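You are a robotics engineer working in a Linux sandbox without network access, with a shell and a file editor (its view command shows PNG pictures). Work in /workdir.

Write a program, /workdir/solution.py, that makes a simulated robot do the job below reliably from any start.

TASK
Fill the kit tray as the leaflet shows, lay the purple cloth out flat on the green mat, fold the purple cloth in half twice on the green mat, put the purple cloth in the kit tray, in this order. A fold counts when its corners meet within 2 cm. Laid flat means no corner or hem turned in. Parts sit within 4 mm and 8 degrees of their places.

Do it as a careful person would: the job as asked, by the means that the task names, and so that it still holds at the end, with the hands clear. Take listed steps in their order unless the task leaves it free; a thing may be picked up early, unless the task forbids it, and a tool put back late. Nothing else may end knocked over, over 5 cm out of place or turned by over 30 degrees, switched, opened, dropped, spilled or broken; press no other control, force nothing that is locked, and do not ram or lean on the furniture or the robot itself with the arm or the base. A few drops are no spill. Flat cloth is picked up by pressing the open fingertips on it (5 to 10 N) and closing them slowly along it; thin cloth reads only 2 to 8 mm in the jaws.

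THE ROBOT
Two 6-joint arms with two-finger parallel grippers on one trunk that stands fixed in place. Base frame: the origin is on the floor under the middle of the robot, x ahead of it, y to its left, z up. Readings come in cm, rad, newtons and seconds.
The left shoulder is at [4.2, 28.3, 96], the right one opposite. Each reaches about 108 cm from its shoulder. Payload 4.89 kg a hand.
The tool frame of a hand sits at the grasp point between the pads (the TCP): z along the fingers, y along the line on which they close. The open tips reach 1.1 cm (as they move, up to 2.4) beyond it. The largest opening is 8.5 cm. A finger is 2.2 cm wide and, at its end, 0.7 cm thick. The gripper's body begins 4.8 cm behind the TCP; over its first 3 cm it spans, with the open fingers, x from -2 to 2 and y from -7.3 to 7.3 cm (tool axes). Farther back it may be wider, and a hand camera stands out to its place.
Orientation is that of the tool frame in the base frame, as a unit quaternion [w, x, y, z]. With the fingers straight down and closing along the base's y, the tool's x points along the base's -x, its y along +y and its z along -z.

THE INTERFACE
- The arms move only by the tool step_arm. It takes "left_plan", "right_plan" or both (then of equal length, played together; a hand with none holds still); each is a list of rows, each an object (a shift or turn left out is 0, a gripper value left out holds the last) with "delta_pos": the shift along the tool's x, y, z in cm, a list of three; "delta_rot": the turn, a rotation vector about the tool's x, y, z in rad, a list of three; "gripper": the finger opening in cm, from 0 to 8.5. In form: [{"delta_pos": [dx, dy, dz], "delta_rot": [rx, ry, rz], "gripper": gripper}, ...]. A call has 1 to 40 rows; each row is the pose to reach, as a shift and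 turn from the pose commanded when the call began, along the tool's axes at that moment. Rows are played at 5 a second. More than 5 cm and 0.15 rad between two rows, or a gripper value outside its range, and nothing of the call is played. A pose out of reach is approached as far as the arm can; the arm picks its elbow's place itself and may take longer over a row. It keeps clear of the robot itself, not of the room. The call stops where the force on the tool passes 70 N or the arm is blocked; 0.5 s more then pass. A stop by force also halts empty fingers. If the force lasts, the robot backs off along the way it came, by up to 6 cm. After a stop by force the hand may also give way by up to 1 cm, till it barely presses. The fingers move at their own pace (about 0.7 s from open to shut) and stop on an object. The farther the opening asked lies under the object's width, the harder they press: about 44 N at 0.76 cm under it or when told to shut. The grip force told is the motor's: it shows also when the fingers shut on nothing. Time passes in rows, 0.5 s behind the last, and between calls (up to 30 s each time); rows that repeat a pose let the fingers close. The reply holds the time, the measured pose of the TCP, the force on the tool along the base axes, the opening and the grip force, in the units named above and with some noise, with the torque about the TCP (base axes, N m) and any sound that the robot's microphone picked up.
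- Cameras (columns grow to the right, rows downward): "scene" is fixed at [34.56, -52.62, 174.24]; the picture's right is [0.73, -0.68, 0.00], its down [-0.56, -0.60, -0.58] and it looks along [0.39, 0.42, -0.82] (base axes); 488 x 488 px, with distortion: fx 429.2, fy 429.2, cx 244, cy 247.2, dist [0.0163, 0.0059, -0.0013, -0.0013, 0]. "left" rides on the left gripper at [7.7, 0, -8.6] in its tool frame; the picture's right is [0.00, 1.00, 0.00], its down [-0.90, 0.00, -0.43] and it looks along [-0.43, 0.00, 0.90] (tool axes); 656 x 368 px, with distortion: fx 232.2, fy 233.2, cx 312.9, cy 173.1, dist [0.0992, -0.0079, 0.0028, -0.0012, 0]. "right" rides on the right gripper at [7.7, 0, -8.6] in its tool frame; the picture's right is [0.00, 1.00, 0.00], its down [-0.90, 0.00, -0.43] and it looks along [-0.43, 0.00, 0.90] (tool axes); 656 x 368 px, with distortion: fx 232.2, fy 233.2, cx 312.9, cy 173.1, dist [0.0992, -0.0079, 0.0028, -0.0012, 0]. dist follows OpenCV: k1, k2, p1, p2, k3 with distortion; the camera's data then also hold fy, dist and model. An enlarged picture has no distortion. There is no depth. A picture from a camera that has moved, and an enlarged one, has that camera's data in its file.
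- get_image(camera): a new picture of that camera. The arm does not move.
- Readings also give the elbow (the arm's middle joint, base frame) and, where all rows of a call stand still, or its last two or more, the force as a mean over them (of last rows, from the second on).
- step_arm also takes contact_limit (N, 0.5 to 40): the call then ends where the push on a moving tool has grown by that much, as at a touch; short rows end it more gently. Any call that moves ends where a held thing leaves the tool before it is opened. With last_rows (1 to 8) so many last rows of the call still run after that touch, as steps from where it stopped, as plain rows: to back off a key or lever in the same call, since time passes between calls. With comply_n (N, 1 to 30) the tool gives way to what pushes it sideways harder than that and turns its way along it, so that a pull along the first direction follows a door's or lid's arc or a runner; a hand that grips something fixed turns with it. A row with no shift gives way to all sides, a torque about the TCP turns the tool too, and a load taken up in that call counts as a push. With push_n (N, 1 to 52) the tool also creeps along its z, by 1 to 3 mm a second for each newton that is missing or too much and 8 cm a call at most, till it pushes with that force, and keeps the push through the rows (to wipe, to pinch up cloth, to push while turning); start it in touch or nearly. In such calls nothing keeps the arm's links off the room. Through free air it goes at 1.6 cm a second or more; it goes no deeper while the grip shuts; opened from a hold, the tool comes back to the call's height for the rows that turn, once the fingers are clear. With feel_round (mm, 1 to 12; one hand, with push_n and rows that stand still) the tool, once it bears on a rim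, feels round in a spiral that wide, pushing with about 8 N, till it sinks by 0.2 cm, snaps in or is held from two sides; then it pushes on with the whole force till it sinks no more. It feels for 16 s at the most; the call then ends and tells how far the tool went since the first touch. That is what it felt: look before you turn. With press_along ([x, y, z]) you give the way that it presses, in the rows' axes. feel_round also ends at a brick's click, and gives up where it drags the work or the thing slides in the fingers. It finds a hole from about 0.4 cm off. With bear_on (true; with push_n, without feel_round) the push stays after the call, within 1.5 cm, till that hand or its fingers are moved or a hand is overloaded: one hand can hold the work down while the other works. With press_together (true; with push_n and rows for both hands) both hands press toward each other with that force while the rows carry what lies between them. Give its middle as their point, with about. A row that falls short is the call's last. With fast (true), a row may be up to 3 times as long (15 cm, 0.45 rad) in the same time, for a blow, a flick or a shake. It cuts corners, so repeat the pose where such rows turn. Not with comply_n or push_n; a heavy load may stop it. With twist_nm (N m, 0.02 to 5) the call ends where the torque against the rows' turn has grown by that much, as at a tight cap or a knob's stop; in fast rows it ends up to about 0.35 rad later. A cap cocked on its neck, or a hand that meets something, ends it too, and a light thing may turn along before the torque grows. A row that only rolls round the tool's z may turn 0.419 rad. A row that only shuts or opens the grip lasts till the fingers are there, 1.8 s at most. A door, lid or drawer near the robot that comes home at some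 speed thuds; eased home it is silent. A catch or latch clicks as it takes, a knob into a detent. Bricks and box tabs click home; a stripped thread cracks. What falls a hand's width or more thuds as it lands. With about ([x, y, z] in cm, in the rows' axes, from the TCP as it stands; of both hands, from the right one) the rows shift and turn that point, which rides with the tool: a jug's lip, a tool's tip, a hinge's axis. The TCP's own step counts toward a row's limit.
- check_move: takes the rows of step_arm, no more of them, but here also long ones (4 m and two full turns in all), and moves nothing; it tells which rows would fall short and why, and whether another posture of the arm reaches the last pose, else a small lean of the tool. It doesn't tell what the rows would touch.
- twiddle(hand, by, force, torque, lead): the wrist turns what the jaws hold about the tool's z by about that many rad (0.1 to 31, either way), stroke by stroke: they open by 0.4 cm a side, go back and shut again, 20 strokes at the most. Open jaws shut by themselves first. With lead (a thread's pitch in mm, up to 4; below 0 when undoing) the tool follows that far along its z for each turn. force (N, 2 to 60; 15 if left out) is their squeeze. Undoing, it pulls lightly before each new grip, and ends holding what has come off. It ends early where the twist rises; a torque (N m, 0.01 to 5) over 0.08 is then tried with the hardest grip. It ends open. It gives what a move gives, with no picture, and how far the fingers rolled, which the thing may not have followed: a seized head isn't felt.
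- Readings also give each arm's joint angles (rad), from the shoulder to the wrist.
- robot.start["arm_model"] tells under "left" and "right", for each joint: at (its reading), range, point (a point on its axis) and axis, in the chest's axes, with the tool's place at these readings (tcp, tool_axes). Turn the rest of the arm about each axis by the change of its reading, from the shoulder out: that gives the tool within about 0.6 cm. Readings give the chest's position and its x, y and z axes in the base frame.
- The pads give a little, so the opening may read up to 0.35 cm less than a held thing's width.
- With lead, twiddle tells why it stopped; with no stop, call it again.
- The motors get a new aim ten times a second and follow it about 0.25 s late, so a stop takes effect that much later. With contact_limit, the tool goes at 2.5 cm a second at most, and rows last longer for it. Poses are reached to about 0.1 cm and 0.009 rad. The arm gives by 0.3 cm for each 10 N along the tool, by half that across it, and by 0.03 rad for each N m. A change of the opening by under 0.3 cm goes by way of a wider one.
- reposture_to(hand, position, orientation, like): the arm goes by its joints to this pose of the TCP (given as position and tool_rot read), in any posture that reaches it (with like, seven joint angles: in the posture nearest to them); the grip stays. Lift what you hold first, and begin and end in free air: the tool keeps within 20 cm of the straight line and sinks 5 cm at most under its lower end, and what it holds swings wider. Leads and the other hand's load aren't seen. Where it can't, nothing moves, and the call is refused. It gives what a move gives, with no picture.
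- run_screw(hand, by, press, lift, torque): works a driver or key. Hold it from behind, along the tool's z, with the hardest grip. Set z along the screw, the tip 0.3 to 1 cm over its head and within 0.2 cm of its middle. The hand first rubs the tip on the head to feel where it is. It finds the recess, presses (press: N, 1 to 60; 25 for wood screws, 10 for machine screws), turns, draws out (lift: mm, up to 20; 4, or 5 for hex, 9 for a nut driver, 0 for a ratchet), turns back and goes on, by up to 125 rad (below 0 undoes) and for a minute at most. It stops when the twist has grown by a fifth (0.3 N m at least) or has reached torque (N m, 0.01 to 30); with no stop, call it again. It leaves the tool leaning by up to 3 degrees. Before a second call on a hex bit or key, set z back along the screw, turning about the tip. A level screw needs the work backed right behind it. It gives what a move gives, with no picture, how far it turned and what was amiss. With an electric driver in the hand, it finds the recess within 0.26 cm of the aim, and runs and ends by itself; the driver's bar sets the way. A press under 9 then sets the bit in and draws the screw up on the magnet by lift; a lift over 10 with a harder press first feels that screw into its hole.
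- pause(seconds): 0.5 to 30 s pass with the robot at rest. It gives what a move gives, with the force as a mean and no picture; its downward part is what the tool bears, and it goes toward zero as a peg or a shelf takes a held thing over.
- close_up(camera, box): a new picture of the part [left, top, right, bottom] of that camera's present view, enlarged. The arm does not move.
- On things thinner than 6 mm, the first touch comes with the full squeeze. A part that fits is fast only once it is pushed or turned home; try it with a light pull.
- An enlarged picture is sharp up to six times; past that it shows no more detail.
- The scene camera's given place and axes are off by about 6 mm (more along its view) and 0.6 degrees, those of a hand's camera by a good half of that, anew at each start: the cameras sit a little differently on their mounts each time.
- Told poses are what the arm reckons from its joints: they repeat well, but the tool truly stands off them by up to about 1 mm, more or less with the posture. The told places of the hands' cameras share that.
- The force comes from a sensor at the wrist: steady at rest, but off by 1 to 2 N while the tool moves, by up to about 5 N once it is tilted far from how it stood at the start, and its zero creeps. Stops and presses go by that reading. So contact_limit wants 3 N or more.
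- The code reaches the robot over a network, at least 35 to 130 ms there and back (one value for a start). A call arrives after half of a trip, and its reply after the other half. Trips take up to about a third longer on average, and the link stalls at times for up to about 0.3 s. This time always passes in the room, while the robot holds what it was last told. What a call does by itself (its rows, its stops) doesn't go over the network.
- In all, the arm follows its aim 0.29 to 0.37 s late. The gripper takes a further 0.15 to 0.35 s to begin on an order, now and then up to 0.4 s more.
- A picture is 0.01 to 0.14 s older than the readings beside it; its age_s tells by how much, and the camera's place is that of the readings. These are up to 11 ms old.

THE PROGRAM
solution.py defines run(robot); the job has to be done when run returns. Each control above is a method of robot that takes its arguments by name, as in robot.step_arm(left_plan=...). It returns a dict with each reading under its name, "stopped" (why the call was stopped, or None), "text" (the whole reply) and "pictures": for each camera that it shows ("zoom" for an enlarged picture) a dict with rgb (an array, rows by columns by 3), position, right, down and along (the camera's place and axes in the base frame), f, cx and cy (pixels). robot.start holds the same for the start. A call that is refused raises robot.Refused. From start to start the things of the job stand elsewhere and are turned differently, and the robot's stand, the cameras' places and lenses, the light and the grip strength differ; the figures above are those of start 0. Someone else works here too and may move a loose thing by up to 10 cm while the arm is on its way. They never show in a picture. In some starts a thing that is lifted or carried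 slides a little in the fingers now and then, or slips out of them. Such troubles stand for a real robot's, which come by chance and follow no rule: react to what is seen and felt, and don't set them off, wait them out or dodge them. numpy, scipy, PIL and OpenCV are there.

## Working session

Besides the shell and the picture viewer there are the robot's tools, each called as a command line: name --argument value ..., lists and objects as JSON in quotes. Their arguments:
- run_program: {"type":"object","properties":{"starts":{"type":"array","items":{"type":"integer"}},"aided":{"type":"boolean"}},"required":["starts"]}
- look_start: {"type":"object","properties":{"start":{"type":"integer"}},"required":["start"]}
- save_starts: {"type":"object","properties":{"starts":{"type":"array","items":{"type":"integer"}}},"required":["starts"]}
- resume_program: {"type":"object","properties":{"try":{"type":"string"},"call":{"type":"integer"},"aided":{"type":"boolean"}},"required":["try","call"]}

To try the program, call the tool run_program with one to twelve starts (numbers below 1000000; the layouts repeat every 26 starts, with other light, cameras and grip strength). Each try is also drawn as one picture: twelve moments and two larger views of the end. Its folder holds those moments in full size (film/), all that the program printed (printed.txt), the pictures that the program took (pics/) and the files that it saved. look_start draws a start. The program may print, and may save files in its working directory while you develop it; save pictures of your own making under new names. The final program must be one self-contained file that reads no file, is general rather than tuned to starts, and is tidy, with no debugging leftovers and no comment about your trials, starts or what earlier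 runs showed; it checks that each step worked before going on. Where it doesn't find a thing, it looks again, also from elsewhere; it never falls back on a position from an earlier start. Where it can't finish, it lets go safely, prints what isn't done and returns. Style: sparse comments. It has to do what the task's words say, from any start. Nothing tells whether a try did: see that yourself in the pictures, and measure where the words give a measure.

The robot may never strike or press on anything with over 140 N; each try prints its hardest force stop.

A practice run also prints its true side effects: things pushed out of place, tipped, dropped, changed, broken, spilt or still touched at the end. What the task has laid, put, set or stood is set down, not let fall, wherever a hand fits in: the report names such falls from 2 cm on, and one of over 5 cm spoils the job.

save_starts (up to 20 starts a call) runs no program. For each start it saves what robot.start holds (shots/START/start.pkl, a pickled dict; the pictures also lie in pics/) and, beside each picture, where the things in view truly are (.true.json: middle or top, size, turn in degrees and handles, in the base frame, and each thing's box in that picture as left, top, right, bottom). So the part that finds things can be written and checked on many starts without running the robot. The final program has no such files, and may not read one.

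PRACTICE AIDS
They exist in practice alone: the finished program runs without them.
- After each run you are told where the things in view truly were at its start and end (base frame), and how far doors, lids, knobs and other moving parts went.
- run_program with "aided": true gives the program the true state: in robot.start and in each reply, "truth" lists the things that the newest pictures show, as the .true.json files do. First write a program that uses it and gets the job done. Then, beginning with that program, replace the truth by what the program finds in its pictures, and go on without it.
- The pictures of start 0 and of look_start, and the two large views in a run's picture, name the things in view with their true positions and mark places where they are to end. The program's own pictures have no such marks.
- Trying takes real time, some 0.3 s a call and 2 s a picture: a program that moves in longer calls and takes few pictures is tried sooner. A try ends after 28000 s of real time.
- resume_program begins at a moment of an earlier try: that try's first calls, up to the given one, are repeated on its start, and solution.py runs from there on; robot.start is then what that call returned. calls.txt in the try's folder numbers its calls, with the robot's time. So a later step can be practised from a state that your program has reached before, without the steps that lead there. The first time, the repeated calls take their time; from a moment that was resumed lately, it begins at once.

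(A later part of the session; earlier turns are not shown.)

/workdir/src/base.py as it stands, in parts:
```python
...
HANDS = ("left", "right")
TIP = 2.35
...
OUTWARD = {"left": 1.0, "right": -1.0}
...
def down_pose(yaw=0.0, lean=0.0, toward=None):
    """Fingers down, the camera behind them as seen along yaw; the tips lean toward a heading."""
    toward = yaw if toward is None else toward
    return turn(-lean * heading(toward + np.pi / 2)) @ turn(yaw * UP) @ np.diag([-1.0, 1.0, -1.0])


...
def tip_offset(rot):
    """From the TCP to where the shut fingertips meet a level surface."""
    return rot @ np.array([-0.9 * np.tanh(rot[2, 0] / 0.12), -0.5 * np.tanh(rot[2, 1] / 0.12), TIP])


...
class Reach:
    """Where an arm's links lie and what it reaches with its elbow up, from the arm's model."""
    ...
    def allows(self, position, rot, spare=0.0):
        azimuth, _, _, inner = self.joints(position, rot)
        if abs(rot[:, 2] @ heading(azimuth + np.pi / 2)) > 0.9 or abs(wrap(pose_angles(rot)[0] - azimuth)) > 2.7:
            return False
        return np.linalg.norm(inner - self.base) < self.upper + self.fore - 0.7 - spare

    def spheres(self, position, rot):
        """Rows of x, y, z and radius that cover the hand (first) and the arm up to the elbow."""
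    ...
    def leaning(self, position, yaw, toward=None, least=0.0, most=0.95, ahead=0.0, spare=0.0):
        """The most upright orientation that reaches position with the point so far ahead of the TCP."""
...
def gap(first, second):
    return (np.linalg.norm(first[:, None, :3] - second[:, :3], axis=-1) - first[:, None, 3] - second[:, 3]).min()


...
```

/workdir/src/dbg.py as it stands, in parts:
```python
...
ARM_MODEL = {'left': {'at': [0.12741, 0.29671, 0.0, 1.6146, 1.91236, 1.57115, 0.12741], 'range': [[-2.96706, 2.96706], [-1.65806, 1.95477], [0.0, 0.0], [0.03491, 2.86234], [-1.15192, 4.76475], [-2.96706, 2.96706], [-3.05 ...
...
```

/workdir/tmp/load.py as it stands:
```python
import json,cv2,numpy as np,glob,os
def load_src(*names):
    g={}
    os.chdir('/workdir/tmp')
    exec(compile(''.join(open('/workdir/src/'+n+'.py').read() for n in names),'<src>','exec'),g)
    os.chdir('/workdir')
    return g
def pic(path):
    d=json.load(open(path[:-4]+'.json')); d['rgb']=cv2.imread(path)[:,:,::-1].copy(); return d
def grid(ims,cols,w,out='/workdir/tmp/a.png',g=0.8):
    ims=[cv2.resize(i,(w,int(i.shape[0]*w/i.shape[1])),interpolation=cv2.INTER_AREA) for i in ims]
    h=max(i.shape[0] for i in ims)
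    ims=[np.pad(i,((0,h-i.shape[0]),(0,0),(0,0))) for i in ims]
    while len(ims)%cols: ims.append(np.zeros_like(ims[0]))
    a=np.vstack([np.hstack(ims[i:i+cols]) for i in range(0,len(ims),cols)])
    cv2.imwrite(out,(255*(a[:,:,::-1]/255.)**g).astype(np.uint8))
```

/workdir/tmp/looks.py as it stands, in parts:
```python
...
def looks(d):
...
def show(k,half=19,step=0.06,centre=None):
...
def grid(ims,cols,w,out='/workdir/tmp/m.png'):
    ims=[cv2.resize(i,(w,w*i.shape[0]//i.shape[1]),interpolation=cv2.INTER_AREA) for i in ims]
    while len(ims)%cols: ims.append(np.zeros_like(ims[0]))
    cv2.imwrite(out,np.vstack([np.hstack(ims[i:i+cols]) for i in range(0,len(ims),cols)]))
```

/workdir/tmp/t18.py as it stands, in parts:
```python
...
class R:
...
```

View /workdir/tmp/m.png

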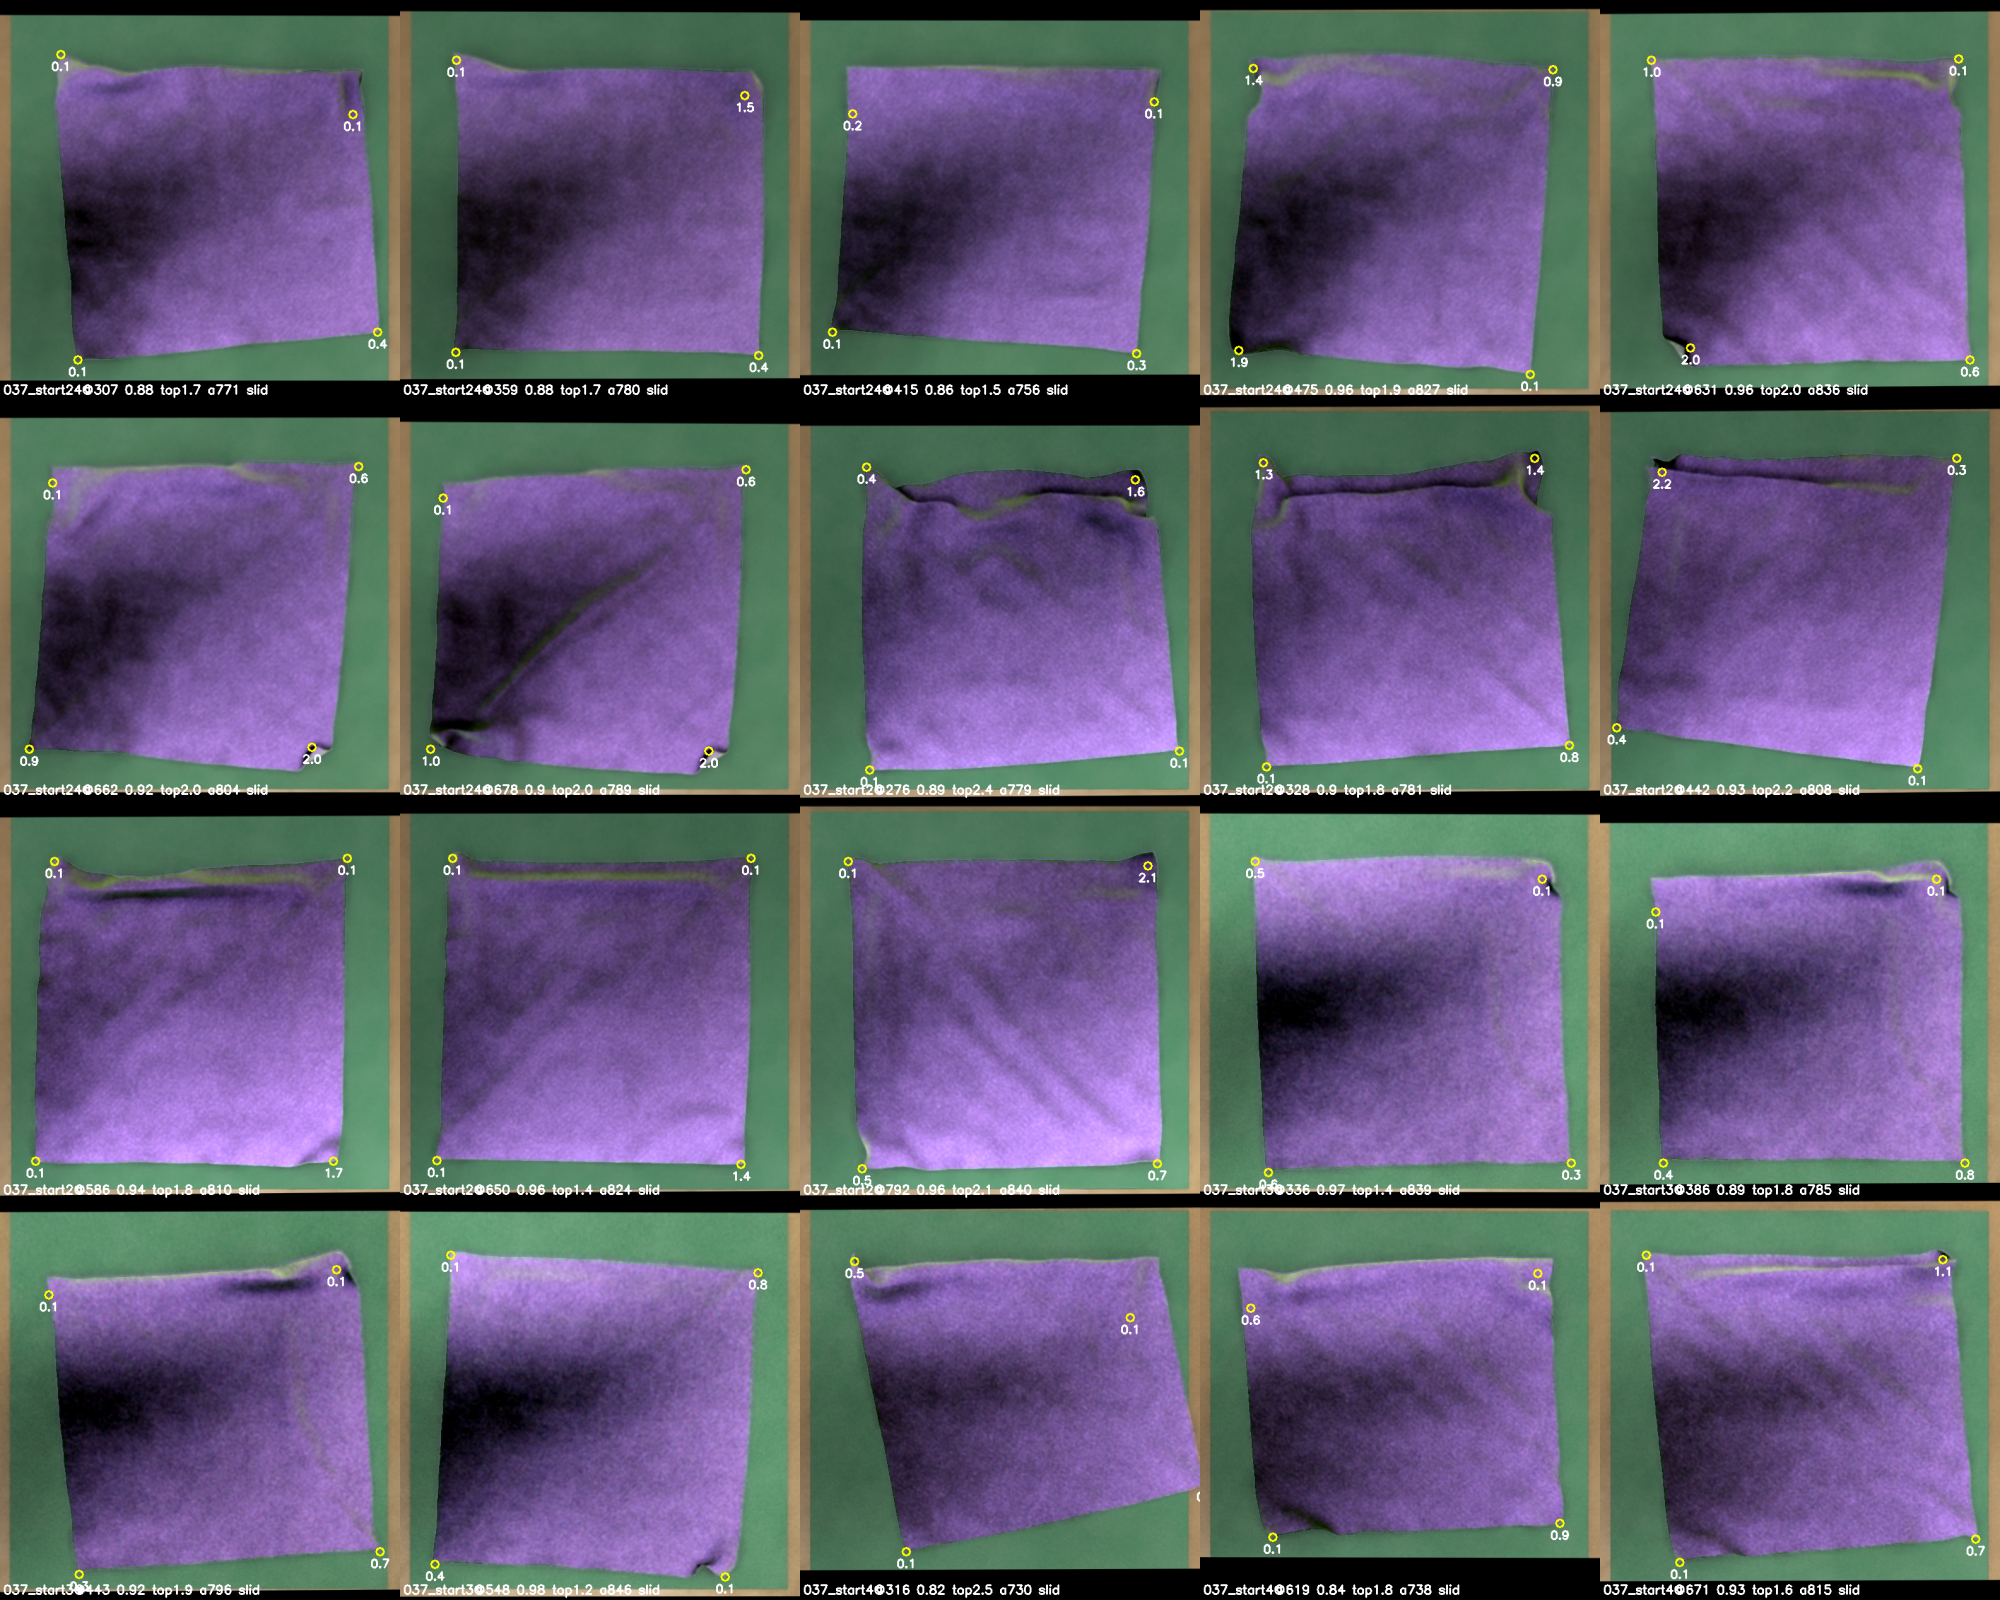

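```bash
cd /workdir/tmp && cat > t20.py <<'EOF'
from looks import *
ims=[]
for s in (5,7,3):
    ks=looks(f'/workdir/runs/037_start{s}')
    i=next(i for i,k in enumerate(ks) if k.prev=='laid double')
    ims+=[show(ks[i-1]),show(ks[i])]
    for k in ks[i+1:i+3]: ims.append(show(k,12,0.038,k.own[:,:2].mean(0)-[6,6] if k is ks[i+1] else k.own[:,:2].mean(0)-[3,6]))
grid(ims,4,480)
EOF
python3 t20.py; cd ..; grep -A8 -m1 "stowed" runs/037_start3/log.txt | cut -c1-250
```

```text
[ 4165| 1224] stowed -86 -176  | r p[68.8, -42.4, 77.8] F[1.4, 2.1, 1.0] o0.32 g26.2
   scan tray at [75.89, -44.98, 74.07] yaw 3.4 tilt 0.0 score 0.81 | err [0.39, 0.02, 0.07] true tilt 0 yaw err 179.4
[ 4185| 1232] locate tray at [75.65, -45.05, 74.07] yaw -176.5 tilt 0.0 support 0.79 | err [0.15, -0.05, 0.07] true tilt 0 yaw err -0.5 
[ 4188| 1232] in tray [[82.5, -47.5, 74.5], [82.6, -45.3, 75.7], [79.3, -48.2, 74.5], [79.8, -44.7, 74.5]] 0.25 78.5 area 217 off 0.94 sides [15.9, 13.14, 14.95, 15.85] 
[ 4196| 1237] look [[82.5, -47.5, 74.5], [82.6, -45.3, 75.7], [79.3, -48.2, 74.5], [79.8, -44.7, 74.5]] 0.25 78.5 area 203 off 1.77 sides [15.21, 12.95, 15.2, 14.77] 
[ 4261| 1252] pinched [[35.0, 0.0]]  | r p[69.8, -46.0, 79.0] F[-0.2, 2.8, -0.2] o0.25 g25.5
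[ 4335| 1272] look [[86.9, 6.6, 75.0], [84.3, -12.5, 74.3], [73.8, -20.1, 74.1], [77.6, 5.3, 74.3]] 0.41 78.5 area 362 off 2.86 sides [25.69, 13.8, 27.68, 14.94] 
   pair 1.32 [0.69 0.51] [77.  7.] [ 70. -19.] 0.56
   pair 0.93 [0.   0.51] [75.  3.] [ 70. -19.] None
```

View /workdir/tmp/m.png

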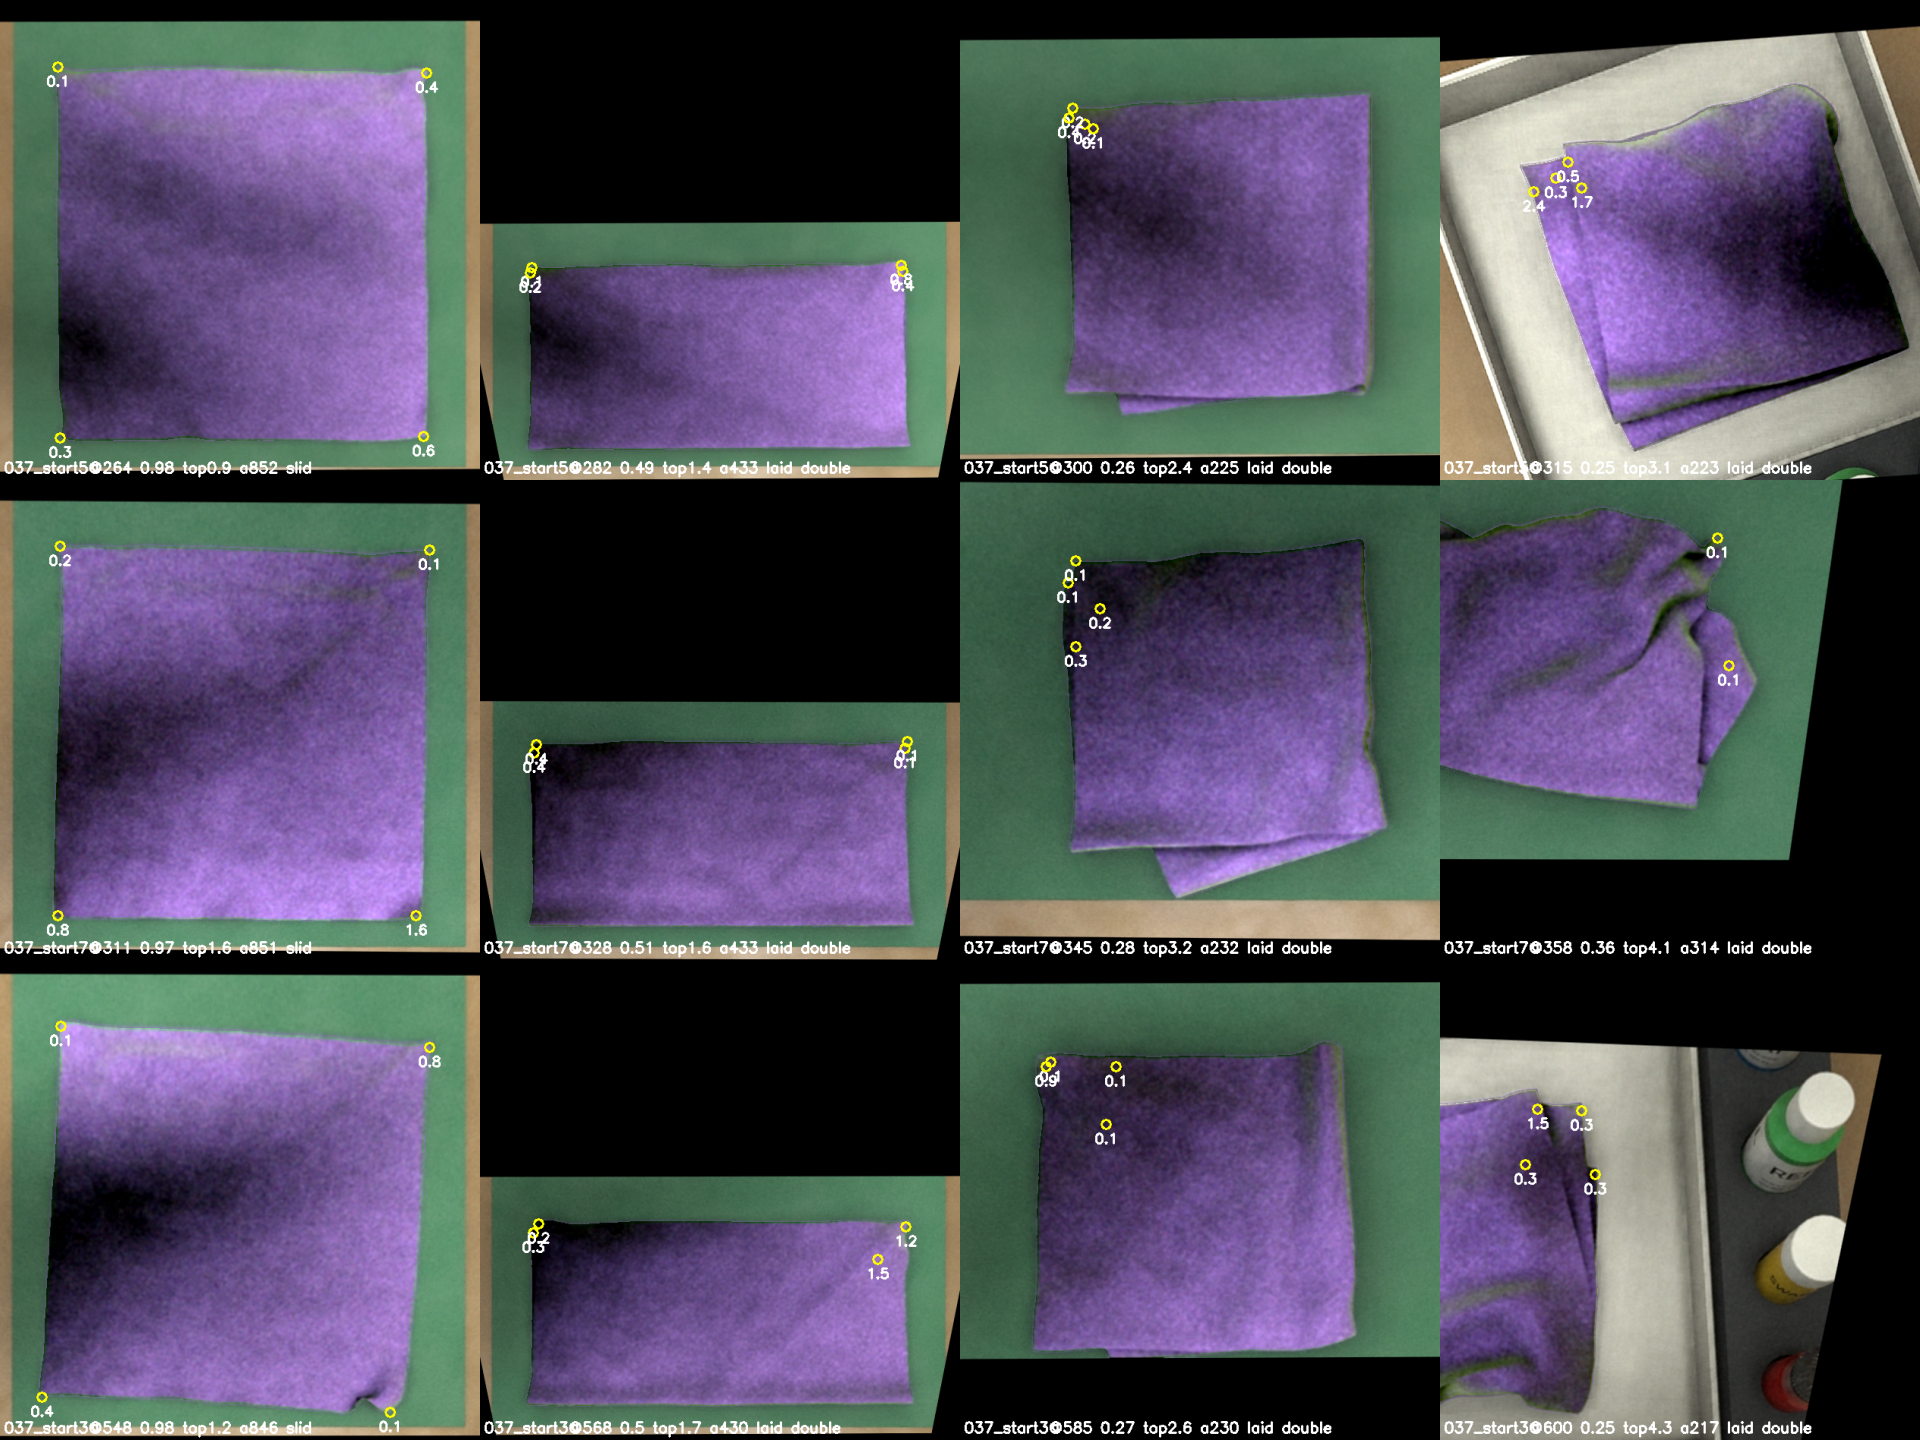

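```bash
cd /workdir/tmp && cat > t21.py <<'EOF'
from replay import *
ch=np.array([0,0,96.]); R={h:Reach(ARM_MODEL[h],ch) for h in HANDS}
L=74.2
def goal(h,tip,yaw,lean=0.0):
    if lean: 
        rot=R[h].leaning(tip,yaw,yaw,least=lean,ahead=TIP,spare=1.0)
        if rot is None: return None
    else: rot=R[h].leaning(tip,yaw,ahead=TIP,spare=1.0)
    return None if rot is None else (tip-tip_offset(rot),rot)
def clear(g): return gap(*[R[h].spheres(*g[h]) for h in HANDS])
tilt=lambda g:round(np.degrees(np.arccos(-g[1][2,2])))
print('side by side 10.7')
for x,y in ((80,0),(85,0),(85,7.5),(85,4),(87,4),(57,0),(62,0)):
    row=[]
    for a,b in((0,0),(0.1,0.1),(0.15,0.15),(0.2,0.2),(0.25,0.25),(0.3,0.3)):
        g={h:(lambda rot,tip:(tip-tip_offset(rot),rot))(down_pose(-OUTWARD[h]*np.pi/2,l),np.array([x,y+OUTWARD[h]*5.35,L])) for h,l in zip(HANDS,(a,b))}
        row.append((round(clear(g),1),[int(R[h].allows(*g[h],1.0)) for h in HANDS]))
    print(x,y,row)
print('near far 25')
for mx in (81.5,86.5):
  for y,z in ((25,18),(15,12),(7,3),(0,1.5),(-7,1.5)):
    row=[]
    for lean in (0,0.2,0.4):
        g={'left':goal('left',np.array([mx-2+12.6,y,L+z]),0.0),'right':goal('right',np.array([mx-2-12.6,y,L+z]),0.0,lean)}
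        row.append((round(clear(g),1),tilt(g['left']),tilt(g['right'])) if all(g.values()) else None)
    print(mx,y,z,row)
EOF
python3 t21.py; cd ..; grep -h "hanging" runs/037_start5/log.txt | head -1 >/dev/null; sed -n 1,60p tmp/t18.py
```

```text
side by side 10.7
80 0 [(np.float64(-2.9), [1, 1]), (np.float64(-0.6), [1, 1]), (np.float64(0.9), [1, 1]), (np.float64(2.5), [1, 1]), (np.float64(4.3), [1, 1]), (np.float64(6.1), [1, 1])]
85 0 [(np.float64(-2.9), [1, 1]), (np.float64(-0.6), [1, 1]), (np.float64(0.9), [1, 1]), (np.float64(2.5), [1, 1]), (np.float64(4.3), [1, 1]), (np.float64(6.1), [1, 1])]
85 7.5 [(np.float64(-2.9), [1, 1]), (np.float64(-0.6), [1, 1]), (np.float64(0.9), [1, 1]), (np.float64(2.5), [1, 1]), (np.float64(4.3), [1, 1]), (np.float64(6.1), [1, 1])]
85 4 [(np.float64(-2.9), [1, 1]), (np.float64(-0.6), [1, 1]), (np.float64(0.9), [1, 1]), (np.float64(2.5), [1, 1]), (np.float64(4.3), [1, 1]), (np.float64(6.1), [1, 1])]
87 4 [(np.float64(-2.9), [1, 1]), (np.float64(-0.6), [1, 1]), (np.float64(0.9), [1, 1]), (np.float64(2.5), [1, 1]), (np.float64(4.3), [1, 1]), (np.float64(6.1), [1, 1])]
57 0 [(np.float64(-2.9), [1, 1]), (np.float64(-0.6), [1, 1]), (np.float64(0.9), [1, 1]), (np.float64(2.5), [1, 1]), (np.float64(4.3), [1, 1]), (np.float64(6.1), [1, 1])]
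62 0 [(np.float64(-2.9), [1, 1]), (np.float64(-0.6), [1, 1]), (np.float64(0.9), [1, 1]), (np.float64(2.5), [1, 1]), (np.float64(4.3), [1, 1]), (np.float64(6.1), [1, 1])]
near far 25
81.5 25 18 [(np.float64(4.4), 2, 7), (np.float64(5.7), 2, 11), (np.float64(5.9), 2, 23)]
81.5 15 12 [(np.float64(2.5), 3, 0), (np.float64(5.6), 3, 11), (np.float64(8.5), 3, 23)]
81.5 7 3 [(np.float64(2.6), 5, 0), (np.float64(5.5), 5, 11), (np.float64(8.3), 5, 23)]
81.5 0 1.5 [(np.float64(1.8), 12, 0), (np.float64(3.9), 12, 11), (np.float64(6.6), 12, 23)]
81.5 -7 1.5 [(np.float64(1.8), 21, 0), (np.float64(3.4), 21, 11), (np.float64(5.4), 21, 23)]
86.5 25 18 [(np.float64(2.7), 10, 14), (np.float64(3.9), 10, 18), (np.float64(5.1), 10, 23)]
86.5 15 12 [(np.float64(-0.1), 12, 0), (np.float64(2.1), 12, 11), (np.float64(4.9), 12, 23)]
86.5 7 3 [(np.float64(-0.1), 15, 0), (np.float64(1.7), 15, 11), (np.float64(4.3), 15, 23)]
86.5 0 1.5 [(np.float64(-0.0), 22, 0), (np.float64(1.5), 22, 11), (np.float64(3.5), 22, 23)]
86.5 -7 1.5 [(np.float64(1.5), 33, 0), (np.float64(2.5), 33, 11), (np.float64(4.2), 33, 23)]
import sys,pickle; sys.path.insert(0,'/workdir/tmp')
from load import *
g=load_src('base','dbg','see','find','kit','cloth_see','cloth_act','fold'); globals().update(g)
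st=pickle.load(open('shots/0/start.pkl','rb'))
class R:
    start=st
    def __init__(s): s.n=0
class FB(Body):
    def play(s,paths,**o):
        paths=s.even(paths); n=max(len(r) for r in paths.values())
        for i in range(n):
            for h,rows in paths.items():
                p,r,gr=rows[i]
                if not s.reach[h].allows(p,r): s.bad.append(('reach',h,np.round(p)))
                q=Rotation.from_matrix(r).as_quat(); s.state[h+'_position']=p; s.state[h+'_tool_rot']=[q[3],*q[:3]]
            s.gap=min(s.gap,gap(*[s.reach[h].spheres(s.p(h),s.r(h)) for h in HANDS]))
            s.room=min(s.room,*[s.kit.room(s.reach[h].spheres(s.p(h),s.r(h))[8:]) for h in HANDS])
            if 'contact_limit' in o: break
    def step(s,**a): s.state.update(left_opening=0.3,right_opening=0.3,stopped=None)
g['say']=lambda *a,**k:None; g['truth']=lambda *a:{'own_corners':0}
Folder.note=lambda *a:None
import plan
def rect(c,w,h,a=0.0):
    q=(box_corners(np.array([w,h,0]))[:4]@turn(a*UP).T)[:,:2]+c
    return Outline(np.vstack([np.linspace(q[k-1],q[k],50)[:-1] for k in range(4)]))
for s in range(26):
    plan.out=[]; k=plan.layout(s); k.places['tray']=k.aside(k.places['tray'])
    for n in ('block',*PARTS): k.places[n]=k.target(n)
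    b=FB(R()); b.bad=[]; b.kit=k; k.body=b; w=Folder(k); m=w.mat; res=[]
    for step in range(3):
        b.gap=b.room=99; w.withdraw(); b.go('left',[m[0]-8,m[1],118],down_pose(0,0.08))
        if step==0: w.fold(rect(m+[2,1],29.4,29.4,0.05),FOLDS[0],m-[15,0])
        if step==1: sp=np.array([m[0] - 7.5, np.clip(0, m[1] - 14.5, m[1] - 7)]); w.fold(rect(m-[7.5,0],15,29.4),FOLDS[1],sp)
        if step==2: w.stow(rect(sp+[0,7.3],15,15))
        w.withdraw(); res.append((round(b.gap,1),round(b.room,1)))
    print(s,m,[(float(a),float(c)) for a,c in res],b.bad[:3])
```

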